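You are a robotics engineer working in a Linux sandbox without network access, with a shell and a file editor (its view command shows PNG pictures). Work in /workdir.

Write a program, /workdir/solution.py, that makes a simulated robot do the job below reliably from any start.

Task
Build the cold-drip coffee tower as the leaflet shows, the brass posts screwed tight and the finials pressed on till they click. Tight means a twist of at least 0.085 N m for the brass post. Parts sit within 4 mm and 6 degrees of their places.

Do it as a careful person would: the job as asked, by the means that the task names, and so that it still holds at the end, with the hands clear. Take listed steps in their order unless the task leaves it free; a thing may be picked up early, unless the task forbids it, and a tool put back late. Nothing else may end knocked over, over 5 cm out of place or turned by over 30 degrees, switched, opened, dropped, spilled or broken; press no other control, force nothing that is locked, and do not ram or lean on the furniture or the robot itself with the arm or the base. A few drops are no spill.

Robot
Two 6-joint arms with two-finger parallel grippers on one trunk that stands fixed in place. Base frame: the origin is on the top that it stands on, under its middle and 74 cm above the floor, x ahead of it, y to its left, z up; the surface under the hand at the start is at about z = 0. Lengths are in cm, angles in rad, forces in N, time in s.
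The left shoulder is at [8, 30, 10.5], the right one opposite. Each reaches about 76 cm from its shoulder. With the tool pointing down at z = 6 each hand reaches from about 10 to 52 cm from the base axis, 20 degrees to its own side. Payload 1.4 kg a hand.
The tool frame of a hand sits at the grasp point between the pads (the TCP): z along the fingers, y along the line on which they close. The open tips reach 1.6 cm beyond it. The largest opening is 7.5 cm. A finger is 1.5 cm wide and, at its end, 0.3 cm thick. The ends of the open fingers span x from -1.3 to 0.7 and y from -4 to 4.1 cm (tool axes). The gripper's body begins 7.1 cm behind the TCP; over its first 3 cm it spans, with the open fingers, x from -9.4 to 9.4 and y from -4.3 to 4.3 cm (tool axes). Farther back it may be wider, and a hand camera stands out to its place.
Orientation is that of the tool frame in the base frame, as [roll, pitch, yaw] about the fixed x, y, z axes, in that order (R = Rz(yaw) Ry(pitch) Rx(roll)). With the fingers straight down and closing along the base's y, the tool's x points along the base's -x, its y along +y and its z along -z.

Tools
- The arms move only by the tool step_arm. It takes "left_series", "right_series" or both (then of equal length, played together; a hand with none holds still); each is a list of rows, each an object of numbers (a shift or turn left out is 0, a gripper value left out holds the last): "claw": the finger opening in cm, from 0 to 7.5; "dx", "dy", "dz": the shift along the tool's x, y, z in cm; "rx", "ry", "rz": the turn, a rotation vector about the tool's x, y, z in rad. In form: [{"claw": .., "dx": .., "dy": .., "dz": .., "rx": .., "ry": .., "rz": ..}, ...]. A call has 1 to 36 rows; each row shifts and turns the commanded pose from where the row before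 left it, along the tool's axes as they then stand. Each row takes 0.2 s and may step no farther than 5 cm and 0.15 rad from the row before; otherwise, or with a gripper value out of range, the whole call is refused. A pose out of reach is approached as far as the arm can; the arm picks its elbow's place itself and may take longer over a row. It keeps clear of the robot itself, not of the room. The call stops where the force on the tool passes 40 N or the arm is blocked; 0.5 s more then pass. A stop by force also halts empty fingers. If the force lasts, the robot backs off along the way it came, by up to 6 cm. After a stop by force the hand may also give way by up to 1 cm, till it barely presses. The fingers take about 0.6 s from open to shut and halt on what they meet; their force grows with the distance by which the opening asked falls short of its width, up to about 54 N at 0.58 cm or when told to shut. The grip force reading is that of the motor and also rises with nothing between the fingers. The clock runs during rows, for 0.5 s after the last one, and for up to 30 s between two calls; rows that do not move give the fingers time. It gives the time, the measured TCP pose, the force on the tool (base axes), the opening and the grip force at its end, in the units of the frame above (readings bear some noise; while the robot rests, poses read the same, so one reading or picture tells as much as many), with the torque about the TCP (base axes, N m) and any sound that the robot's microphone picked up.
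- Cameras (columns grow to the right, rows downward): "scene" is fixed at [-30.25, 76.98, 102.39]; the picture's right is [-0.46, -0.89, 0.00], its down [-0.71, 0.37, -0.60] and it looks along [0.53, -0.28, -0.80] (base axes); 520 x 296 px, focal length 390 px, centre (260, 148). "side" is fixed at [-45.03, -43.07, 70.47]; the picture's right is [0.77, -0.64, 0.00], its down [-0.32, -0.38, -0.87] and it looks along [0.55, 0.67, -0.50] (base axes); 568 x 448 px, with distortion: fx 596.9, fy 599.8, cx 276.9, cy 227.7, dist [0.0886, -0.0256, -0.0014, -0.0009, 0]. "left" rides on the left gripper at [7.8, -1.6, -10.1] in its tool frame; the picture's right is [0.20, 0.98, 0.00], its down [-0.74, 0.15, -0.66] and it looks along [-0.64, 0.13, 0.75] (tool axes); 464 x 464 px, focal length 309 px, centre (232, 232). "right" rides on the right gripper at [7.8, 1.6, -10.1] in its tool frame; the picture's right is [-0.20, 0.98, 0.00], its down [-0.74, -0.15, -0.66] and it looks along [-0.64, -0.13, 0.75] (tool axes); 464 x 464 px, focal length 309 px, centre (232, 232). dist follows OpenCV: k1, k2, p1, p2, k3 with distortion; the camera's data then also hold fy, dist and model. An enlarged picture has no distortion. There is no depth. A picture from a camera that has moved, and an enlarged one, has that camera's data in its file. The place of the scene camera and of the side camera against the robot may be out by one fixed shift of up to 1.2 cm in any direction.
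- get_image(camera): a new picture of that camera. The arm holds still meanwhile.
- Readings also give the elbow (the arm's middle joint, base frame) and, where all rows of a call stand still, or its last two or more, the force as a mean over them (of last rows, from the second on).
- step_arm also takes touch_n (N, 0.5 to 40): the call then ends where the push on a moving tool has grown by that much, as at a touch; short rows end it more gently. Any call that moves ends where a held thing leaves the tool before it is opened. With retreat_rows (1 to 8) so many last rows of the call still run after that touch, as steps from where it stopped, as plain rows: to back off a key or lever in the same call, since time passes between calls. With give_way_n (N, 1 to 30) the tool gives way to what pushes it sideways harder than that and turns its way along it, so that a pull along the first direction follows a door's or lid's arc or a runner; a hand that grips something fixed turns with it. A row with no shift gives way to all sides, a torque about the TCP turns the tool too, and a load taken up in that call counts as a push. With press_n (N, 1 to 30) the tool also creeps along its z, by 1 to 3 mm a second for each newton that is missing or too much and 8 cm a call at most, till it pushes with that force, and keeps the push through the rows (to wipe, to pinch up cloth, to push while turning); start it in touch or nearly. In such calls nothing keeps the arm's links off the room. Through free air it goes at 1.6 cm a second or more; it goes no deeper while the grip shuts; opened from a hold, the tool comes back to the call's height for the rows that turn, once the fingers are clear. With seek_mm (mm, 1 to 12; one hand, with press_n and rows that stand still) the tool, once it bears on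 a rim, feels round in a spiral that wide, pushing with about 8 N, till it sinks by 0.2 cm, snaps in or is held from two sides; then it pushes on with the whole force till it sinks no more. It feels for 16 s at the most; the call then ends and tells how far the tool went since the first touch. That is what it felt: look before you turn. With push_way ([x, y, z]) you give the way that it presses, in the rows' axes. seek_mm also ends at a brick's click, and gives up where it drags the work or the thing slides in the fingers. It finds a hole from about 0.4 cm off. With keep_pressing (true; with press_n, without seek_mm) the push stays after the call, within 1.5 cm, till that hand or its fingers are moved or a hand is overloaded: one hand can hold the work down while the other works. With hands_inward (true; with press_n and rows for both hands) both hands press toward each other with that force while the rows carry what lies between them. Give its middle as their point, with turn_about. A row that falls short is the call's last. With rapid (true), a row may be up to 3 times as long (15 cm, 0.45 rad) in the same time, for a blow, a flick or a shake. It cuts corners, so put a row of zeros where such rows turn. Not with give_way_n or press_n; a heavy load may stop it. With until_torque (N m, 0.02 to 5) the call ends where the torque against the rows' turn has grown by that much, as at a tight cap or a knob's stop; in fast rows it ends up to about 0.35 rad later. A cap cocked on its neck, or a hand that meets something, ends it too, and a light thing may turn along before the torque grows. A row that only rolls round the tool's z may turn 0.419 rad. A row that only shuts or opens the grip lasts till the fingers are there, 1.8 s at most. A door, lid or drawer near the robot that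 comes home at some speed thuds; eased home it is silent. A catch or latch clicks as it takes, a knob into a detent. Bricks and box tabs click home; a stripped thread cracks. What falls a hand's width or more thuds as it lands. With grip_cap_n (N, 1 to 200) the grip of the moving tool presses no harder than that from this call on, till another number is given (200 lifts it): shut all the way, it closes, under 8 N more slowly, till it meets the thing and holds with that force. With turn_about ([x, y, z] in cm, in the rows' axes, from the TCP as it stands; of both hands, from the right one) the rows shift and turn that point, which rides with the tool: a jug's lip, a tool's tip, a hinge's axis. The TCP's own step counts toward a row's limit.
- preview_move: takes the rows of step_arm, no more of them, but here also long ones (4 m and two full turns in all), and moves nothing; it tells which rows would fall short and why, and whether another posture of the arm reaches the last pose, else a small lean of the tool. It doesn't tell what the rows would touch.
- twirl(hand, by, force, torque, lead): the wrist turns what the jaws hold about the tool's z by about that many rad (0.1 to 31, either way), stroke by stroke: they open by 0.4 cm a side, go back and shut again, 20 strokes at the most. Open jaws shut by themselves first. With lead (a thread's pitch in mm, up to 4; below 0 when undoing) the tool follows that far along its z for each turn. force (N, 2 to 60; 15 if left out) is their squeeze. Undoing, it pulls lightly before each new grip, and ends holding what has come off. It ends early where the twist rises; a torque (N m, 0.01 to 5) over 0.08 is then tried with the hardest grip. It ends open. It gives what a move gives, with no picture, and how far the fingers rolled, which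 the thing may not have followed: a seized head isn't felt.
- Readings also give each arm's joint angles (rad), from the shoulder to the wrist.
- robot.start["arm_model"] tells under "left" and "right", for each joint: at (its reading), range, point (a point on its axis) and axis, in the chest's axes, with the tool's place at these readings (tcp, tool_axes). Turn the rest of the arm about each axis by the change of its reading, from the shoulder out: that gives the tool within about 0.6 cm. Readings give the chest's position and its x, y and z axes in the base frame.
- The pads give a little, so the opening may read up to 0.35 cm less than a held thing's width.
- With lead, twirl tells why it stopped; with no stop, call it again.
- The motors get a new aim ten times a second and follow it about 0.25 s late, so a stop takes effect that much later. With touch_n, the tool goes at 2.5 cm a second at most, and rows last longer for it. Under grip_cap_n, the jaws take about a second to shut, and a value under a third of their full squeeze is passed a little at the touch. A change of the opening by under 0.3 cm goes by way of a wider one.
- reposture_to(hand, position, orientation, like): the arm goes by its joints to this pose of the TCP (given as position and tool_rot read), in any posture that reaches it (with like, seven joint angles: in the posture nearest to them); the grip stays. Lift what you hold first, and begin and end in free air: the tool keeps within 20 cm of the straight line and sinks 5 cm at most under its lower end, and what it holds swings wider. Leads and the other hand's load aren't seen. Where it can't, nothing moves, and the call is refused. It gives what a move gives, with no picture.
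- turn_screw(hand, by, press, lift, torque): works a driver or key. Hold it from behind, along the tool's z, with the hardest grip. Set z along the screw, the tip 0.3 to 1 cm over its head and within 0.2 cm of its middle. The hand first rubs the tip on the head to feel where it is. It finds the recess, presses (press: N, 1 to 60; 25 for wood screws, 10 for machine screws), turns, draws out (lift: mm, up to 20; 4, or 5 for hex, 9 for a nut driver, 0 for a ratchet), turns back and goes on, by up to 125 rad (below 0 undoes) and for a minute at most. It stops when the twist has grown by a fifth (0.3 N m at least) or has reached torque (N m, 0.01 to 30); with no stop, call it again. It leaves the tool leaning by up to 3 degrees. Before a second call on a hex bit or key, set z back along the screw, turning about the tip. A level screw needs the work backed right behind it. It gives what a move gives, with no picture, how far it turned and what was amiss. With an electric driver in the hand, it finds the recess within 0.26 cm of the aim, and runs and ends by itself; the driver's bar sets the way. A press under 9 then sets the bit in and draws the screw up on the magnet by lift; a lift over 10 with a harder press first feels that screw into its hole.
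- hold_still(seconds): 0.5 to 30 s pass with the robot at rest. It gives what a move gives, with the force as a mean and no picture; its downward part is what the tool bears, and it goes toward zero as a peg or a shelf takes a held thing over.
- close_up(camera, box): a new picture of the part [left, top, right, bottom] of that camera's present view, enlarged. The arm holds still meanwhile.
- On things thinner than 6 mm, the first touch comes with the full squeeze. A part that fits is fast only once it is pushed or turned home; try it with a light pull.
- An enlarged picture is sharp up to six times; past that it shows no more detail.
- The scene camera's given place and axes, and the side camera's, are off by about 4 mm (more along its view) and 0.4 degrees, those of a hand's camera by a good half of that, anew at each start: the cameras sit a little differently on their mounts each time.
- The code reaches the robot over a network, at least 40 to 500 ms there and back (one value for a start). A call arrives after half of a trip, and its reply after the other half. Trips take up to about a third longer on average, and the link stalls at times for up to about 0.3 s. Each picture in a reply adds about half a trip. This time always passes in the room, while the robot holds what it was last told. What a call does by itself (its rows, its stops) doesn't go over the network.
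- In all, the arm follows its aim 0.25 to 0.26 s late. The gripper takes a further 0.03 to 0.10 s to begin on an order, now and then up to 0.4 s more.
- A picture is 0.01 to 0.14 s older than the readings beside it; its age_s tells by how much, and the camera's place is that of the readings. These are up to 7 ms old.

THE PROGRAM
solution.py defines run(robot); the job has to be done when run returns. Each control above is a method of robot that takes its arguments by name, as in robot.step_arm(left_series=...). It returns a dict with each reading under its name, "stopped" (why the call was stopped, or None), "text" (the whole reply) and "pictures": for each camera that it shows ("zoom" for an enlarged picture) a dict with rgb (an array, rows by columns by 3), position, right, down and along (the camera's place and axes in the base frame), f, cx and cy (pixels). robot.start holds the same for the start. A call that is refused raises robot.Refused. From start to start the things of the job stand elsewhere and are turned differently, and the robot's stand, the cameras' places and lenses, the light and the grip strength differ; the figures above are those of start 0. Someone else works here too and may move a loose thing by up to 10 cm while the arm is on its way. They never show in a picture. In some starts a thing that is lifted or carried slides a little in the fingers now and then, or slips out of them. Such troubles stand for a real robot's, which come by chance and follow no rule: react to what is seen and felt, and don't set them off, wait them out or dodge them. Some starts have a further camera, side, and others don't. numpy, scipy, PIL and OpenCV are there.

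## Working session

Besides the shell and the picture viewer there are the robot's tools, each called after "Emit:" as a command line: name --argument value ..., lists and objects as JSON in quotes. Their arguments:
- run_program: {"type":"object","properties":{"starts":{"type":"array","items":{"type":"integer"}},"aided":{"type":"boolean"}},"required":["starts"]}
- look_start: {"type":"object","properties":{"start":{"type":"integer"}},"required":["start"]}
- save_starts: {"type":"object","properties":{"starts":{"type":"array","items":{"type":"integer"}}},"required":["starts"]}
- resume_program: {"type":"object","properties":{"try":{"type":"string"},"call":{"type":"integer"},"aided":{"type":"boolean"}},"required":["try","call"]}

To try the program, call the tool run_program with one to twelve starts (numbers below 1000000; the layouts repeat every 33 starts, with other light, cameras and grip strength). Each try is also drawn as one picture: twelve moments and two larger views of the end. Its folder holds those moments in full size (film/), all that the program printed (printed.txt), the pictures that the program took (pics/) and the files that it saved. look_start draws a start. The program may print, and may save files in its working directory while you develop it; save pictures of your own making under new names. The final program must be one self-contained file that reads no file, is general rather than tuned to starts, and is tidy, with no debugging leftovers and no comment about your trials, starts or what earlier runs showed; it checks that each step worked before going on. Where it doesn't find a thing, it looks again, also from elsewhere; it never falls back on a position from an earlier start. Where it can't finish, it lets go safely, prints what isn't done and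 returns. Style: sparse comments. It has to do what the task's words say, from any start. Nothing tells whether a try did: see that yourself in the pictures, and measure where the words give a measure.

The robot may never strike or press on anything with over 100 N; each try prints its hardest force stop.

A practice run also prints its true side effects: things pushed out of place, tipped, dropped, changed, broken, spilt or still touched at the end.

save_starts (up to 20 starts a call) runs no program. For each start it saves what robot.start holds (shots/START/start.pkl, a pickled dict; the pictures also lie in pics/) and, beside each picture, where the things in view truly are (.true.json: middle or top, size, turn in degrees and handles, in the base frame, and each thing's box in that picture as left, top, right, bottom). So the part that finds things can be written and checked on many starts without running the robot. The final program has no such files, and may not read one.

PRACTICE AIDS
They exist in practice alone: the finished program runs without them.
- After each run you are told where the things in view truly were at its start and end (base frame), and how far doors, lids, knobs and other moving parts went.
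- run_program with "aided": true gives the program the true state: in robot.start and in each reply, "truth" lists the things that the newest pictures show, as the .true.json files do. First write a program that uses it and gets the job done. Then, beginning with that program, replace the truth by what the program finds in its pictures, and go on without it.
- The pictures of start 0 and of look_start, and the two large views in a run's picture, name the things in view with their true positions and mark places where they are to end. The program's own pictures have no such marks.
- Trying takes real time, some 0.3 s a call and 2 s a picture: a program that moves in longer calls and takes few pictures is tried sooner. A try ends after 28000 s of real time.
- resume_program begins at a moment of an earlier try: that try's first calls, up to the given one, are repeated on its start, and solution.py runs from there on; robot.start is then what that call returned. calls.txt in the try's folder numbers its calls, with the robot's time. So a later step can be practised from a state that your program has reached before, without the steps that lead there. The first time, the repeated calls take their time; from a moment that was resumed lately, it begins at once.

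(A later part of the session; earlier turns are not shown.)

```bash
cd /workdir; ls; wc -l src/*.py; cat dev/mk.py; cat dev/wrap.py
```

```text
data
dev
my
pics
runs
shots
solution.py
src
src_bak_022
src_bak_023
src_bak_024
src_bak_026
start0
   337 src/a_geom.py
   257 src/b_est.py
   131 src/c_arm.py
   134 src/d_see.py
   184 src/e_plan.py
   557 src/f_bench.py
   164 src/g_grip.py
   549 src/h_job.py
  2313 total
import sys,glob
src=''.join(open(f).read() for f in sorted(glob.glob('/workdir/src/[a-z]_*.py')))
if sys.argv[1:]!=['final']: src+=open('/workdir/dev/wrap.py').read().replace('#CFG#','CFG.update(%s)'%','.join(sys.argv[1:]))
compile(src,'solution.py','exec');open('/workdir/solution.py','w').write(src);print(len(src.split('\n')),'lines')


# ======== development wrapper ========
import pickle, sys, time, traceback, io, os, json
np.set_printoptions(precision=2, suppress=True, linewidth=200)
_G = globals()
CFG = dict(until=99, resume=None, views=True, calls=1000, pics=290, cpu=420); _T0 = [0]
#CFG#
_NAMES={'tall glass beaker':'beaker','beaker collar':'collar','narrow coffee glass':'narrow','stemmed steel filter':'filter','steel drip spreader':'spreader','wide water glass':'wide','wooden water lid':'lid','brass drip valve':'valve','round deck':'deck','black post':'black','brass post':'brass','brass finial':'finial'}
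class _P(pickle.Pickler):
    def persistent_id(s, o):
        if isinstance(o, type) and _G.get(o.__name__) is o and o.__module__ == Bench.__module__: return o.__name__
        if isinstance(o, Spy): return '@robot'
class _U(pickle.Unpickler):
    robot = None
    def persistent_load(s, n): return s.robot if n == '@robot' else _G[n]
def _dump(o, f):
    with open(f, 'wb') as h: _P(h).dump(o)
def _load(f, robot=None):
    u = _U(open(f, 'rb')); u.robot = robot; return u.load()
_LOG = [None]
def log(*a):
    if _LOG[0] is None: _LOG[0] = open('log.txt', 'w', buffering=1)
    _print(*a, file=_LOG[0])
_print = print
def print(*a):
    log('##', *a)
class Spy:
    def __init__(s, robot):
        s.r, s.start, s.Refused, s.n, s.t, s.truth, s.pics = robot, robot.start, robot.Refused, 0, 0, None, 0
    def __getattr__(s, name):
        def f(**kw):
            if s.n > CFG['calls'] or s.pics > CFG['pics'] or time.process_time() - _T0[0] > CFG['cpu']: raise KeyError('dev cap')
            r = getattr(s.r, name)(**kw); s.n += 1
            if 'time_s' in r: s.t = r['time_s']
            if name in ('get_image', 'close_up'): s.truth = r.get('truth'); s.pics += 1
            else:
                side = 'left' if 'left_series' in kw else 'right'
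                extra = [l for l in r["text"].split("\n") if l and "joints allow" not in l and not l.startswith(('right_', 'left_', 'chest', 'time', 'truth'))]
                rows = kw.get(side + '_series', [])
                log(f'   {s.n} t{s.t:.0f} {name[:4]} {side[0]} n{len(rows)}', 'claw %.1f' % rows[0]['claw'] if rows and 'claw' in rows[0] else '', {k: v for k, v in kw.items() if 'series' not in k} or '',
                    r[side + '_position'], 'F', r[side + '_contact_force'], 'Tz', r[side + '_wrist_torque'][2], 'w', r[side + '_width'], r[side + '_finger_force'], r['stopped'] or '', ' | '.join(extra)[:300])
            return r
        return f
def _draw(pic, lines, blocks=()):
    sc = 1.5 if pic.size.max() < 700 else 1
    im = cv2.resize(pic.rgb[:, :, ::-1], None, fx=sc, fy=sc, interpolation=cv2.INTER_CUBIC)
    im = np.ascontiguousarray(np.clip(255 * (np.clip(im, 0, 255) / 255.) ** 0.75, 0, 255).astype(np.uint8))
    for l in lines:
        for x, y in l.uv: cv2.circle(im, (int((x * sc - .5) * 16), int((y * sc - .5) * 16)), 9, (0, 255, 0) if l.quality > .42 else (0, 0, 255), -1, cv2.LINE_AA, 4)
        cv2.putText(im, '%s %.2f' % (l.part.kind[:5], l.quality), tuple(int(v) for v in np.clip(l.uv.max(0) * sc, 0, im.shape[1] - 70)), 0, 0.4, (255, 255, 0), 1)
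    return im
def _true(b, part):
    c = [t for t in b.robot.truth or [] if _NAMES.get(t['name']) == part.kind]
    c = [(norm(np.array(t['centre']) - apply(part.pose(), UP * (HEIGHT[part.kind] if part.kind != 'base' else 0) / 2)), t) for t in c]
    return min(c, key=lambda a: a[0])[1] if c else None
Picture.__getstate__ = lambda s: {k: v for k, v in s.__dict__.items() if k not in ('rgb', 'smooth', 'levels', 'known')}
def _ps(s, d): s.__dict__.update(d); s.known = np.ones(s.size[::-1], bool)
Picture.__setstate__ = _ps
def _pc(s):
    o = Picture.__new__(Picture); o.__dict__.update(s.__dict__); return o
Picture.__copy__ = _pc
_MOVES = []
_rows = Arm.rows
def rows(a, path):
    out = _rows(a, path); a.dbg = (a.q.copy(), np.array(path), joints_for(a.side, a.command)); return out
Arm.rows = rows
_play = Bench.play
def play(b, arm, path, *a, **k):
    out = _play(b, arm, path, *a, **k)
    _MOVES.append(dict(n=b.robot.n, side=arm.side, q0=arm.dbg[0], path=arm.dbg[1][-4:], cmd=arm.dbg[2], q=arm.q.copy(), F=arm.force, free=k.get('free', True), rest=k.get('rest', 0), stopped=out, load=arm.load and arm.load.kind, play=arm.play, expected=arm.expected, reading=arm.reading, moves=arm.free_moves)); arm.dbg = None
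    return out
Bench.play = play
_study = Bench.study
def study(b, name, data):
    if CFG['views']:
        os.makedirs('looks', exist_ok=True)
        _dump((b, name, dict(data, rgb=None) if name in SIDES else data, b.robot.pics, b.robot.truth), 'looks/%04d.pkl' % b.robot.n)
    t0 = time.process_time(); out = _study(b, name, data)
    log(f'   {b.robot.n} look {name} f{data["f"]:.0f} cpu{time.process_time() - t0:.1f}', ' '.join('%s%s:%.2f/%d' % (p.kind[:5], p.state[0].upper(), l.quality, 100 * len(l.uv) / l.whole) for p, l in out.items()) or 'REJECTED', 'MISSING' if b.missing() else '', *[p.kind for p in b.missing()])
    for p in out:
        if p.state == 'held' and (t := _true(b, p)): log('      held est-true', p.middle() - t['centre'], 'tilt est %.1f true' % (tilt_of(p.pose()) / DEG), t['tilt'], 'true', t['centre'])
    if CFG['views']:
        os.makedirs('views', exist_ok=True)
        cv2.imwrite('views/%04d.jpg' % b.robot.n, _draw(Picture(b.cameras[name], data), out.values()), [cv2.IMWRITE_JPEG_QUALITY, 80])
    return out
Bench.study = study
def _say(x):
    if isinstance(x, Station): return 'St(%s %s h%.0f lean%.0f cost%.1f at %s)' % (x.arm.side[0], x.place.kind, wrap(x.heading) / DEG, np.arctan2(levelled(x.grip)[0, 2], -x.grip[2, 2]) / DEG, x.price, x.point) + (' tilt%.0f' % (x.place.tilt / DEG) if x.place.tilt else '')
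    if isinstance(x, Place): return 'Place(%s %s)' % (x.kind, x.point())
    if isinstance(x, Part): return 'Part(%s %s tilt %.1f)' % (x.kind, x.position(), tilt_of(x.pose()) / DEG)
    if isinstance(x, Arm): return x.side
    if isinstance(x, (float, np.floating)): return '%.2f' % x
    if isinstance(x, tuple) and isinstance(x[-1], np.ndarray): return _say(x[0]) + str(x[1][[0, -1]] / DEG)
    if isinstance(x, (list, tuple)) and x and isinstance(x[0], Station): return '[%s .. %s]' % (_say(x[0]), _say(x[-1]))
    if isinstance(x, list) and x and isinstance(x[0], Place): return _say(x[0])
    if isinstance(x, (bool, int, str, type(None))) or isinstance(x, np.ndarray) and x.size < 4: return str(x)
    return ''
def _trace(cls, name, after=None):
    f = getattr(cls, name)
    def g(b, *a, **k):
        t0 = time.process_time()
        if after is not _off: log(f' > {name}', *map(_say, a))
        out = f(b, *a, **k)
        if after: log(f' < {name}', _say(out), after(b, *a), 'cpu%.1f' % (time.process_time() - t0))
        return out
    setattr(cls, name, g)
def _off(b, st, *a):
    p = st.arm.load
    return 'off %s h %.2f tilt %.1f' % (p.position() - st.place.point(), b.height_over(st), tilt_of(p.pose()) / DEG) if p else ''
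for _n in ('take', 'set_down', 'tighten', 'put_aside', 'find_tower', 'peek', 'lose', 'press_home', 'carry'): _trace(Builder, _n)
for _n in ('line_up', 'lower', 'twist'): _trace(Builder, _n, _off)
for _n in ('plan', 'plan_strokes'): _trace(Builder, _n, lambda *a: '')
_trace(Builder, 'confirm', lambda b, arm, p, pl, *a: 'miss %s tilt %.1f' % (p.relative()[:3, 3] - pl.offset, tilt_of(p.relative()) / DEG))
_take = Builder.take
_DROP = dict(steps=set(), k=-1)
def take(b, station):
    _take(b, station)
    if _DROP['k'] not in _DROP['steps'] or station.place.kind != LEAFLET[_DROP['k']]: return
    _DROP['steps'].discard(_DROP['k']); arm = station.arm; part = arm.load; rng = np.random.default_rng(b.robot.n)
    space, load = b.space(arm), (part.kind, part.relative())
    spots = [s for s in b.free_spots(5, [arm]) if s[0] > 17][:8] or b.free_spots(2, [arm])
    for _ in range(3000):
        tilt = rng.uniform(*{'finial': (70, 110), 'filter': (100, 140)}.get(part.kind, (50, 90))) * DEG
        N = at(spots[rng.integers(len(spots))] + UP * rng.uniform(4, 9), rng.uniform(0, 6.3)) @ frame(ry(tilt) @ rz(rng.uniform(0, 6.3))) @ at(-UP * HEIGHT[part.kind] / 2)
        q = space.aim(N @ inverse(load[1]))
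        if q is not None and abs((N @ inverse(load[1]))[2, 1]) < 0.5 and space.clearance(q, 7.5, load) > 1.2:
            try: b.go(arm, q); break
            except Trouble: pass
    log('INJECT', part.kind, part.middle(), 'tilt %.0f' % (tilt_of(part.pose()) / DEG))
    b.claw(arm, min(arm.width + 2.5, 7.5)); b.call('hold_still', seconds=1.5)
    load, arm.load = arm.load, None
    way = b.space(arm, spare=0).column(arm.pose(), arm.position(), [3, 7], -1)
    if way: b.follow(arm, [p for p, _ in way])
    b.claw(arm, 0); arm.load = load; b.check_load(arm)
Builder.take = take
def run(robot):
    if CFG.get('drops'):
        S = int(os.getcwd().split('start')[-1].split('_')[0]); rng = np.random.default_rng(S)
        kinds = rng.choice(CFG.get('kinds') or list(LYING), CFG['drops'], replace=False)
        _DROP['steps'] = {int(rng.choice([i for i, x in enumerate(LEAFLET) if x == k])) for k in kinds}
    spy = Spy(robot); steps = list(LEAFLET); b = None
    try:
        if CFG['resume']:
            S = int(os.getcwd().split('start')[-1].split('_')[0]); run_, k = CFG['resume'][S]
            b, steps, spy.n = _load('/workdir/runs/%03d_start%d/ck%02d.pkl' % (run_, S, k), spy)
        else:
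            b = Builder(spy); b.survey(); b.find_studs()
            log('SURVEY', spy.n, 't', spy.t, 'pics', spy.pics, 'cpu %.0f' % time.process_time(), *[_say(p) for p in b.parts], 'yaw %.1f' % (yaw_of(b.base.pose()) / DEG))
        while True:
            k = len(LEAFLET) - len(steps)
            _dump((b, steps, spy.n), 'ck%02d.pkl' % k)
            if not steps or k >= CFG['until']: break
            log(f'STEP {k} {steps[0]} call {spy.n} t {spy.t} cpu {time.process_time():.0f}')
            _DROP['k'] = k; b.fit(b.seat_for(steps[0])); steps.pop(0)
    except (Trouble, robot.Refused) as trouble:
        log(traceback.format_exc()); _print('Stopped:', trouble)
    except Exception:
        log(traceback.format_exc()); _print(traceback.format_exc()[-300:])
    try:
        if b and CFG['until'] > 20: b.leave()
    except Exception: log(traceback.format_exc())
    try:
        if b and spy.truth:
            T = {(t['name'], *t['centre']): t for c in b.cameras for t in robot.get_image(camera=c)['truth']}.values()
            o = np.round(b.base.position()[:2] * 2 - (0.0, 0)) / 2
            log('TRUE', o, *['%s %+.0f%+.0f z%.1f%s |' % (_NAMES[t['name']][:3], *(10 * (np.array(t['centre'][:2]) - o)), t['centre'][2], ' t%d' % t['tilt'] if t['tilt'] else '') for t in sorted(T, key=lambda t: t['centre'][2]) if t['name'] in _NAMES and norm(t['centre'][:2] - o) < 2])
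    except Exception: log(traceback.format_exc())
    pickle.dump(_MOVES, open('moves.pkl', 'wb'))
    log('END', len(LEAFLET) - len(steps), 'calls', spy.n, 't', spy.t, 'cpu %.0f' % time.process_time())
    _print('steps', len(LEAFLET) - len(steps), 'calls', spy.n, 'pics', spy.pics, 'cpu %.0f' % time.process_time())
```

```bash
cd /workdir; cat src/h_job.py
```

```text
# ---------------------------------------------------------------- the job

class Builder(Bench):
    def __init__(self, robot):
        super().__init__(robot)
        self.setbacks = 0

    def whim(self):
        """A random cost, so that what has failed is tried in another way."""
        return 0.4 * self.setbacks * self.rng.random()

    def built(self, kind):
        return [part for part in self.parts if part.kind == kind and part.state == 'built']

    def holder(self):
        return next((arm for arm in self.arms.values() if arm.load), None)

    def loose(self, kind):
        return [part for part in self.parts if part.kind == kind and part.state == 'loose']

    def nearest_arms(self, part):
        return sorted(self.arms.values(), key=lambda arm: norm(arm.foot - part.position()))

    # -------- planning

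    def plan(self, sources, seat):
        """The stations at which a hand takes a part and sets it down: at the seat or, if no one grip serves well, on the table."""
        @functools.cache
        def space(arm, place):
            lifted = [place.parent] if place in sources else [source.parent for source in sources if source.parent.way or fallen]
            return self.space(arm, lifted, True, 0.05)

        @functools.cache
        def choices(hand, place):
            arm, (_, grip) = hands[hand]
            yaw = yaw_of((place.parent if place in sources else self.base).pose())
            return stations(space(arm, place), place, grip, yaw + HEADINGS, self.whim)

        def leg(origins, goal):
            options = []
            for hand, (_, (lean, _)) in enumerate(hands):
                extra = 0.5 * ((lean - 22 * DEG) / (25 * DEG)) ** 2 + self.whim()
                for origin in [origin for origin in origins if (fallen or choices(hand, goal)) and choices(hand, origin)]:
                    turns = len(HEADINGS) // 3 if seat.kind == 'deck' and origin.parent and goal.parent else 1
                    options += [(extra, *[[station for k, station in choices(hand, place).items() if k % turns == turn]
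                                          for place in (origin, goal)]) for turn in range(turns)]
            return best_pair(options)

        def tight(route):
            return sum(station.tight() for station in route) if route else 9

        def upright():
            best = leg(sources, seat)
            if tight(best) and not (best and seat.kind == 'valve'):
                ends = [best_of([s for hand in range(len(hands)) for place in places for s in choices(hand, place).values()])
                        for places in (sources, [seat])]
                for place in self.free_places(seat.kind, arms) if all(ends) else []:
                    if tight(best) > tight(ends) and (first := leg(sources, place)) and (second := leg([place], seat)):
                        best = min(best, first + second, key=tight)
            return best

        def raising():
            goals = [seat] if seat.kind == 'valve' else self.standing_places(seat.kind, arms, 6)
            for goal in goals:
                if route := leg(sources, goal):
                    return route
            for place in self.lying_places(seat.kind, arms):
                if (route := leg(sources, place)) and any(leg([place], goal) for goal in goals):
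                    return route
            return None

        arms, fallen = self.nearest_arms(sources[0].parent), sources[0].tilt > 0
        hands = list(itertools.product(arms, lying_grips(seat.kind) if fallen else grips_of(seat.kind)))
        route = raising() if fallen else upright()
        if not route:
            self.daring = min(self.daring + 1, 4)
            raise Trouble(f'no way to carry the {seat.kind}')
        return route[:2]

    def free_spots(self, radius, arms):
        """Spots of the table that are clear within that radius, those first that suit these arms best."""
        space = self.space(arms[0], alone=True)
        spots = SPOTS[REACHED] * [1, 1, 0]
        room = np.array([(norm((space.points - spot)[:, :2], axis=1) - space.radii)[space.points[:, 2] < 20].min() for spot in spots])
        inside = (spots[:, :2] @ space.fence[:, :2].T + space.fence[:, 2]).max(1) < 2 - radius
        cost = sum(((norm((spots - arm.foot)[:, :2], axis=1) - 30) / 12) ** 2 for arm in arms) - np.minimum(room - radius, 7) / 2
        return [spots[k] for k in np.argsort(cost) if inside[k] and room[k] > radius + 2][:14]

    def free_places(self, kind, arms, tilt=0.0):
        return [Place(kind, None, spot, open_way(kind, 0, 0.3), tilt) for spot in self.free_spots(RADIUS[kind], arms)]

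    def standing_places(self, kind, arms, count):
        """Where a part can be stood up. A squat one rights itself from a tilt."""
        tilts = np.array([0, 12, 25, 35] if kind == 'filter' else [0, 12, 25] if kind == 'finial' else [0]) * DEG
        return [place for tilt in tilts for arm in arms for place in self.free_places(kind, [arm], tilt)[:count]]

    def lying_places(self, kind, arms):
        spots = [spot for arm in arms for spot in self.free_spots(max(HEIGHT[kind] / 2, RADIUS[kind]), [arm])[:6]]
        return [Place(kind, None, spot - rz(yaw) @ (HEIGHT[kind] / 2, 0, 0), open_way(kind, 0, 0.3), LYING[kind], yaw)
                for spot in spots for yaw in HEADINGS[::5]]

    def access(self, part, coming=()):
        """0 if a hand can take the part well with these further points in the way, 1 if barely, 2 if not at all."""
        place, grade = place_of(part), 2
        spaces = [self.space(arm, [part], True, 0.05, coming) for arm in self.nearest_arms(part)]
        for (_, grip), space in itertools.product(sorted(grips_of(part.kind), key=lambda grip: abs(grip[0] - 28 * DEG)), spaces):
            if best := best_of(stations(space, place, grip, HEADINGS[::2], float).values()):
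                grade = int(best.tight())
            if grade == 0:
                break
        return grade

    def plan_delivery(self, arm, place):
        grip, yaw = inverse(arm.load.relative()), yaw_of(self.base.pose())
        headings = yaw + (heading_of(grip) + np.arange(3) * 120 * DEG if place.kind == 'deck' and place.parent else HEADINGS)
        return best_of(stations(self.space(arm, alone=True, spare=0.03), place, grip, headings, self.whim).values())

    # -------- taking

    def approach(self, station, postures=()):
        """Takes the hand over the station, with the other arm out of the way of these postures too."""
        arm = station.arm
        postures = [*np.linspace(arm.q, station.top, 4), station.way[0][1], *postures]
        self.make_way(self.other(arm), np.vstack([station.space.body(q) for q in postures]))
        self.go(arm, station.top, None if arm.load else station.place.opening)

    def rise(self, station):
        """Lifts the hand out of the column over a place."""
        arm, place = station.arm, station.place
        done = place.floor + (arm.pose() - station.poses[0])[2, 3]
        pivot = station.point + UP * done
        space = self.space(arm, spare=0.0)
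        for top in np.arange(place.top - done, 0.3, -1.0):
            way = space.column(arm.pose(), pivot, np.linspace(0, top, int(top) + 2)[1:], place.plumb - done - 0.3)
            if way:
                self.follow(arm, [pose for pose, _ in way], step=2.0)
                return

    def reach_round(self, planned, postures=()):
        """Brings the open fingers round the part, and makes sure on the way that it is still where it was thought."""
        arm, kind, part = planned.arm, planned.place.kind, planned.place.parent
        over = apply(part.pose(), SURFACE[kind])[:, 2].max() - apply(planned.poses[0], TIPS)[:, 2].min() + 1.0
        height = planned.place.top + 0.1
        self.approach(planned, postures)
        try:
            for stop in [over, -1] if planned.place.top > over + 2.5 else [-1]:
                self.look(arm)
                if not part.matched:
                    self.doubt(part)
                    raise Trouble(f'the {kind} is not where it was')
                place = place_of(part) if planned.place.tilt else planned.place
                station = Station(self.space(arm, [part], spare=0.015), place, planned.heading, planned.grip)
                if (part.kind != kind or part.fallen() != (planned.place.tilt > 0) or norm(station.point - planned.point) > 1.5
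                        or station.rooms.min() < -0.1):
                    raise Trouble(f'the {kind} has to be taken in another way')
                poses = [station.pose_at(h) for h in [*station.heights[::-1], stop] if max(stop, 0) <= h < height]
                self.follow(arm, poses, step=1.8, rest=1)
                if norm((arm.pose() - poses[-1])[:3, 3]) > 0.3:
                    self.follow(arm, poses[-1:], rest=1)
                height = stop
        except Trouble:
            self.rise(planned)
            raise

    def take(self, station):
        arm, place, part = station.arm, station.place, station.place.parent
        self.reach_round(station)
        self.claw(arm, 0, 25 if part.kind in GLASSES else 200)
        if not -0.5 < arm.width - GRIPS[part.kind][1] < 0.35:
            self.claw(arm, place.opening)
            self.rise(station)
            self.doubt(part)
            raise Trouble(f'the fingers missed the {part.kind}')
        if part.kind == 'deck' and 1 < part.position()[2] < 2:
            self.rests.append(np.c_[part.position()[:2] + np.vstack([circle(r, 12) for r in (1.5, 3.5, 5.5)]), np.ones(36)])
            part.homes = [Place(part.kind, None, part.position(), place.way)]
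        self.in_rack.pop(part, None)
        part.attach(arm)
        part.loosen([0.07, 0.3, 0.07, 1 * DEG, 1 * DEG, 1 * DEG], at(PINCH))
        middle = apply(part.relative(), station.grip[:3, 3] * [0, 0, 1])
        if part.kind != 'deck':
            self.est.measure(part.motion_against(arm, arm.pose() @ at(middle))[1:2], [-middle[1]], [0.05])
        arm.load, part.state, part.width, part.way, part.handled = part, 'held', arm.width, None, True
        self.rise(station)

    # -------- setting down

    def hold_pose(self, station, height, shift=(0, 0, 0)):
        """The pose of the tool at which its load is at that height over the place, shifted by (x, y, turn)."""
        place, grip, heading = station.place, inverse(station.arm.load.relative()), station.heading
        if place.kind == 'deck' and place.parent:
            heading += wrap(yaw_of(self.base.pose()) - heading + heading_of(grip), 120 * DEG)
        return place.holding(place.point() + rz(heading) @ (*shift[:2], height), heading + shift[2], grip)

    def height_over(self, station):
        """The height of the load over the place, with what the arm bends under a push."""
        return (station.arm.load.position() - station.place.point())[2] + 0.02 * max(station.arm.force[2] - 3, 0)

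    def look_closely(self, arm, part, place):
        radius = RADIUS[part.kind] + 1.5
        ring = np.c_[circle(radius, 8), np.zeros(8)]
        return self.look(arm, np.vstack([ring + part.position() + UP * min(HEIGHT[part.kind], 4), ring + place.point()]))

    def line_up(self, station, height, shift):
        arm, part = station.arm, station.arm.load
        for attempt in range(4):
            self.follow(arm, [self.hold_pose(station, height, shift)], step=1.0, rest=1)
            self.look_closely(arm, part, station.place)
            self.see_load(arm)
            wanted = self.hold_pose(station, height, shift) @ part.relative()
            points = np.c_[BOLTS, np.zeros(3)] if part.kind == 'deck' else np.zeros((1, 3))
            miss = norm((apply(wanted, points) - apply(part.pose(), points))[:, :2], axis=1).max()
            allowed = 0.07 + 0.02 * attempt + 0.04 * (len(points) > 1) if station.place.parent else 0.4
            if miss < allowed and tilt_of(inverse(wanted) @ part.pose()) < 1.5 * DEG:
                return

    def see_load(self, arm):
        if not arm.load.matched:
            arm.load.loosen(SLIDE, at(PINCH))
            self.look(arm)
            if not arm.load.matched:
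                raise Trouble(f'the {arm.load.kind} is not seen in the fingers')

    def lower(self, station, floor, shift):
        """Lowers the load in short steps till it bears on something. Tells whether it got down to that height."""
        arm, goal = station.arm, self.height_over(station)
        while goal > floor - 0.2 and not self.clicked:
            near = any(goal - 1.0 < z < goal + 0.5 for z in station.place.entries + [floor])
            goal = max(goal - (0.35 if near else 0.8), floor - 0.2)
            self.follow(arm, [self.hold_pose(station, goal, shift)], step=0.5, free=False, rest=1)
            if arm.force[2] > TOUCH or self.height_over(station) > goal + LAG:
                break
        return self.clicked or self.height_over(station) < floor + 0.4

    def twist(self, station, shift):
        """Turns the load to and fro while it bears lightly, so that it finds its hole."""
        height = self.height_over(station) - 0.3
        poses = [self.hold_pose(station, height, shift + turn * UP) for turn in (0, -0.1, -0.2, -0.1, 0, 0.1, 0.2, 0.1, 0)]
        self.follow(station.arm, poses, step=1.0, turn=0.08, free=False, rest=1)

    def insert(self, station):
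        kind, entries, floor = station.place.kind, station.place.entries, station.place.floor
        for entry, below in zip(entries, [entry + HOVER for entry in entries[1:]] + [floor]):
            for shift in SHIFTS * (1, 1, kind == 'deck'):
                self.line_up(station, entry + HOVER, shift)
                if self.lower(station, below, shift):
                    break
                if RADIUS[kind] < 1:
                    self.twist(station, shift)
                    if self.lower(station, below, shift):
                        break
                self.look(station.arm)
            else:
                raise Trouble(f'the {kind} does not go in')

    def press_home(self, arm):
        """Pushes the load straight down, harder and harder, till it clicks."""
        for force in range(10, 34, 4):
            if not self.clicked and norm(arm.force) < 28:
                self.play(arm, [pushing(arm.q, arm.frames(), arm.load.position(), force)], step=8, free=False, rest=2)
        if not self.clicked:
            raise Trouble('the finial did not click')

    def bring_down(self, station):
        arm, place = station.arm, station.place
        above = [pose for pose, height in zip(station.poses, station.heights) if height > place.plumb + 0.01]
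        self.follow(arm, above[::-1], step=1.8)
        if place.parent:
            self.insert(station)
        else:
            self.line_up(station, HOVER + 0.3, SHIFTS[0])
            self.lower(station, -0.05, SHIFTS[0])
        if place.kind == 'finial' and place.parent:
            self.press_home(arm)
        if arm.force[2] > TOUCH:
            self.follow(arm, [self.hold_pose(station, self.height_over(station) - 0.05)], step=0.5, free=False, rest=1)

    def set_down(self, station):
        arm, place, part = station.arm, station.place, station.arm.load
        self.approach(station)
        tower = [other for other, line in self.look(arm).items() if other.state == 'built' and len(line.uv) > 30]
        if place.parent and tower and not any(other.matched for other in tower):
            self.find_tower(arm)
            raise Trouble('the tower is not where it was')
        self.see_load(arm)
        station = Station(self.space(arm, spare=0.01), place, station.heading, inverse(part.relative()))
        if station.rooms.min() < -0.1 or place.parent and self.holds_badly(arm):
            raise Trouble(f'the {part.kind} has to be set down in another way')
        self.clicked = False
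        try:
            self.bring_down(station)
        except Trouble:
            if not (self.clicked and arm.load):
                self.rise(station)
                raise
        M = part.pose()
        self.claw(arm, place.opening)
        arm.load, part.state = None, 'loose'
        if place.parent:
            self.base.loosen(spread(0.03, 0, 0, 0.2))
            part.way = place.way
            self.suppose_seated(part, place)
        elif lies(M):
            part.reset(None, frame(M[:3, :3], station.point), spread(1, 0.05, 0.5, 6))
        else:
            part.reset(None, at(place.offset, yaw_of(M)), spread(0.2 + place.tilt, 0.03, 0.3, 1.5))
        part.trusted = part.pose()
        self.rise(station)
        return part

    def holds_badly(self, arm):
        """Tells whether the load has slid so far that it is better taken anew."""
        return apply(inverse(arm.load.relative()), PINCH)[2] > GRIPS[arm.load.kind][0] + 2.1 and arm.load.kind != 'valve'

    def suppose_seated(self, part, place, doubt=1):
        yaw = yaw_of(inverse(place.parent.pose()) @ part.pose())
        part.reset(place.parent, at(place.offset, yaw), doubt * spread(0.15, 0.35, 2.5, 1))

    def find_tower(self, arm):
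        self.base.loosen(spread(4, 0, 0, 8))
        for _ in range(3):
            self.look(arm)
            if self.base.matched:
                return
            self.peek([arm], apply(self.base.pose(), SURFACE['base'][::7]), None, 60)

    def confirm(self, arm, part, place):
        """Checks by sight that a part sits in its place, unless nothing of it can be seen."""
        misses = 0
        for attempt in range(6):
            if attempt:
                self.suppose_seated(part, place, 1 + misses // 2)
                lines = self.peek(self.free_arms(), apply(part.pose(), SURFACE[part.kind][::7]), None, 45)
            else:
                lines = self.look(arm)
            if part in lines:
                miss, tilt = part.relative()[:3, 3] - place.offset, tilt_of(part.relative()) * max(RADIUS[part.kind], 2) ** 0.5
                if lines[part].quality > 0.55 and norm(miss[:2]) < 0.36 and -0.4 < miss[2] < 0.33 and tilt < 5.5 * DEG:
                    return
                misses += 1
            if misses > 3 or misses > 1 and attempt == 5:
                part.state = 'loose'
                if not part.matched:
                    self.lose(part)
                raise Trouble(f'the {part.kind} does not sit in its place')
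        self.suppose_seated(part, place)

    def settle(self, part, place, slack_):
        """Takes into the estimate that a part rests in its place."""
        M = part.relative()
        miss = np.r_[M[:3, 3] - place.offset, np.cross(UP, M[:3, 2])[:2]]
        G = part.motion_against(place.parent, place.parent.pose() @ at(M[:3, 3]))[:5]
        self.est.measure(G, -miss, spread(slack_, 0.05, 0.4, 0)[:5])

    # -------- screwing

    def plan_strokes(self, post):
        """The station from which the post can be turned farthest, and the headings of a stroke."""
        best, least, place = None, np.inf, place_of(post)
        for arm in self.arms.values():
            space, point = self.space(arm, [post], True), place.point()
            for lean in LEANS[(LEANS >= 0) & (LEANS < 0.6)]:
                run, grip, extra = [], grip_of('brass', lean), 1.5 * lean + self.whim() + norm((point - arm.foot)[:2]) / 50
                for heading in bearing(arm.side, point) + np.arange(120, -121, -10) * DEG if extra - 3.6 < least else []:
                    q = space.aim(at(point, heading) @ grip)
                    run = run + [heading] if q is not None and slack(q) > 0.1 and space.clearance(q, place.opening) > 0.8 else []
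                    cost = extra - min(len(run) * 10 * DEG, 3.6)
                    if len(run) > 4 and cost < least:
                        start = best_of([Station(space, place, h, grip, point, 0.3 * (run[0] - h)) for h in run[::2]])
                        if start:
                            best, least = (start, np.array(run)), cost
        if not best:
            raise Trouble('no way to turn the brass post')
        return best

    def tighten(self, post):
        """Turns the post stroke by stroke till it stands firm against a steady twist. Returns the arm that did it."""
        def heading():
            return sweep.mean() + wrap(heading_of(arm.pose()) - sweep.mean())

        def turn_to(goal, sink=0.0, **options):
            headings = np.linspace(heading(), goal, int(abs(goal - heading()) / 0.15) + 2)[1:]
            return self.follow(arm, [at(place.point() - UP * sink, h) @ station.grip for h in headings], 4, 0.135, **options)

        def screw_to(goal, **options):
            """Returns the twist with which the post resists at the end, or infinity if that stopped the hand."""
            before = heading()
            stopped = turn_to(goal, 0.12, free=False, **options)
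            post.turned += before - heading()
            return np.inf if stopped else arm.torque[2] + np.cross(arm.position() - place.point(), arm.force)[2] / 100

        station, sweep = self.plan_strokes(post)
        arm, place, limit, resists, firm = station.arm, station.place, 0.13, False, 0
        self.reach_round(station, [q for h in sweep[::3] if (q := station.space.aim(at(place.point(), h) @ station.grip)) is not None])
        try:
            for _ in range(int(45 / np.ptp(sweep)) + 6):
                if not resists or heading() - sweep[-1] < 0.4:
                    turn_to(min(sweep[0], sweep[-1] + 1.2) if resists else sweep[0])
                self.claw(arm, 0, 200)
                if arm.width < 1.2:
                    raise Trouble('the fingers missed the brass post')
                if resists:  # the joints' friction can also stop a stroke
                    resists = np.median([screw_to(h, rest=2) for h in heading() - 0.05 * np.arange(1, 5)]) > FIRM
                    firm, limit = firm + resists, min(limit + 0.04, 0.25)
                    if resists and post.turned > 17 or firm > 3:
                        return arm
                resists = resists or screw_to(sweep[-1], until_torque=limit) > 0.9 * FIRM
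                self.claw(arm, place.opening)
            raise Trouble('the brass post does not get tight')
        finally:
            if arm.width < place.opening - 0.5:
                self.claw(arm, place.opening)
            turn_to(station.heading)
            self.rise(station)

    # -------- the steps

    def put_aside(self, arm):
        kind = arm.load.kind
        standing_up, laid_down = self.standing_places(kind, [arm], 14), self.lying_places(kind, [arm]) if kind in LYING else []
        for place in laid_down + standing_up if kind == 'valve' else arm.load.homes + standing_up + laid_down:
            if station := self.plan_delivery(arm, place):
                return self.set_down(station)
        raise Trouble(f'no place to put the {kind} down')

    def carry(self, sources, place):
        """Takes a part for the place. Tells whether it is now in the hand; if not, it was set down on the way there."""
        start, end = self.plan(sources, place)
        self.take(start)
        if end.place.parent:
            return True
        self.set_down(self.plan_delivery(start.arm, end.place) or end)
        return False

    def clear_behind(self, seat):
        """Brings parts forward that could not be reached well once the seat is filled."""
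        coming = [seat.point() + SURFACE[seat.kind]]
        for part in self.parts:
            movable = part.state == 'loose' and part.kind != 'valve' and not part.way and not part.fallen()
            if movable and 0 < self.access(part, coming) > self.access(part):
                for place in self.free_places(part.kind, self.nearest_arms(self.base)[:1])[:1]:
                    self.carry([place_of(part)], place)

    def fetch(self, seat):
        """Gets a part for the seat into a hand that can set it there."""
        for _ in range(5):
            self.search(lambda: not any(part.lost() and part.kind == seat.kind for part in self.parts), 10)
            if not self.search(lambda: self.loose(seat.kind)):
                raise Trouble(f'the {seat.kind} is not found')
            parts = self.loose(seat.kind)
            parts = [part for part in parts if part.way] or [part for part in parts if part.fallen()][:1] or parts
            if self.carry([place_of(part) for part in parts], seat):
                return
        raise Trouble(f'no way to carry the {seat.kind}')

    def bring(self, seat):
        """Sets a part of the right kind on the seat. Returns it and the arm that did it."""
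        if self.holder() and self.holder().load.kind != seat.kind:
            self.put_aside(self.holder())
        if not self.holder():
            if self.setbacks < 4:
                self.clear_behind(seat)
            self.fetch(seat)
        arm = self.holder()
        station = self.plan_delivery(arm, seat)
        if not station or self.holds_badly(arm) or self.setbacks % 4 == 3 and seat.kind != 'valve':
            self.put_aside(arm)
            raise Trouble(f'the {seat.kind} has to be taken anew')
        part = self.set_down(station)
        part.state = 'built'
        return part, arm

    def fit(self, seat):
        """Carries out one step of the leaflet, with new attempts where something goes wrong."""
        self.setbacks, self.daring, part = 0, 0, None
        while True:
            try:
                if not part or part.state != 'built':
                    part, arm = self.bring(seat)
                if part.kind != 'finial' and part.turned < 6:
                    self.confirm(arm, part, seat)
                if part.kind != 'brass':
                    return self.settle(part, seat, 0.1)
                part.reset(self.base, at(seat.offset), spread(0.05, 0.2, 1, 0))
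                arm = self.tighten(part)
                part.reset(self.base, at(seat.offset - UP * THREAD), spread(0.02, 0.05, 0.4, 0))
                self.base.loosen(spread(0.1, 0, 0, 1))
                return self.look(arm)
            except Trouble as trouble:
                self.setbacks += 1
                if self.setbacks > 15:
                    raise
                print(f'{trouble}; trying again')

    def seat_for(self, kind):
        """The next free seat for that kind of part."""
        if kind == 'brass':
            seats = [Place(kind, self.base, (*xy, 2.4 + THREAD)) for xy in BOLTS]
        elif kind == 'deck':
            seats = [Place(kind, self.base, (0, 0, 21.4 if self.built(kind) else 11.6))]
        else:
            below, z = RESTS_ON[kind]
            parents = sorted(self.built(below), key=lambda part: -part.position()[2])
            seats = [Place(kind, parent, (0, 0, z)) for parent in (parents if kind in ('black', 'finial') else parents[:1])]
        seats = [seat for seat in seats if all(norm(part.position() - seat.point()) > 2 for part in self.built(kind))]
        return max(seats, key=lambda seat: norm((seat.point() - self.nearest_arms(self.base)[0].foot)[:2]))

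    def find_studs(self):
        for _ in range(6):
            if self.base.sharpest < 0.11:
                self.base.state = 'built'
                return
            if not self.search(lambda: self.base.state != 'missing'):
                break
            self.peek(self.arms.values(), np.c_[circle(6, 6), np.zeros(6)] + self.base.middle(), None, 36)
        raise Trouble('the studs of the base are not seen')

    def leave(self):
        """Lets go of whatever is held and takes both hands away from the tower."""
        for arm in self.arms.values():
            with contextlib.suppress(Trouble):
                if arm.load:
                    self.put_aside(arm)
            with contextlib.suppress(Trouble):
                self.make_way(arm, self.base.position() + np.array([(*p, z) for p in circle(8, 12) for z in range(0, 33, 4)]))


RESTS_ON = {
    'beaker': ('base', 1.25), 'collar': ('beaker', 6.7), 'narrow': ('deck', -0.55), 'filter': ('narrow', 1.8),
    'spreader': ('narrow', 5.9), 'black': ('brass', 10.2), 'finial': ('black', 9.8), 'wide': ('deck', -0.62),
    'valve': ('wide', 0.3), 'lid': ('wide', 6.5),
}
LEAFLET = [*['brass'] * 3, 'beaker', 'collar', 'deck', 'narrow', 'filter', 'spreader', *['black'] * 3, 'deck', *['finial'] * 3,
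           'wide', 'valve', 'lid']


def run(robot):
    builder, steps = Builder(robot), list(LEAFLET)
    try:
        builder.survey()
        builder.find_studs()
        while steps:
            builder.fit(builder.seat_for(steps[0]))
            steps.pop(0)
    except (Trouble, robot.Refused) as trouble:
        print(f'Stopped: {trouble}. Not done: {", ".join(steps)}.')
    builder.leave()
```

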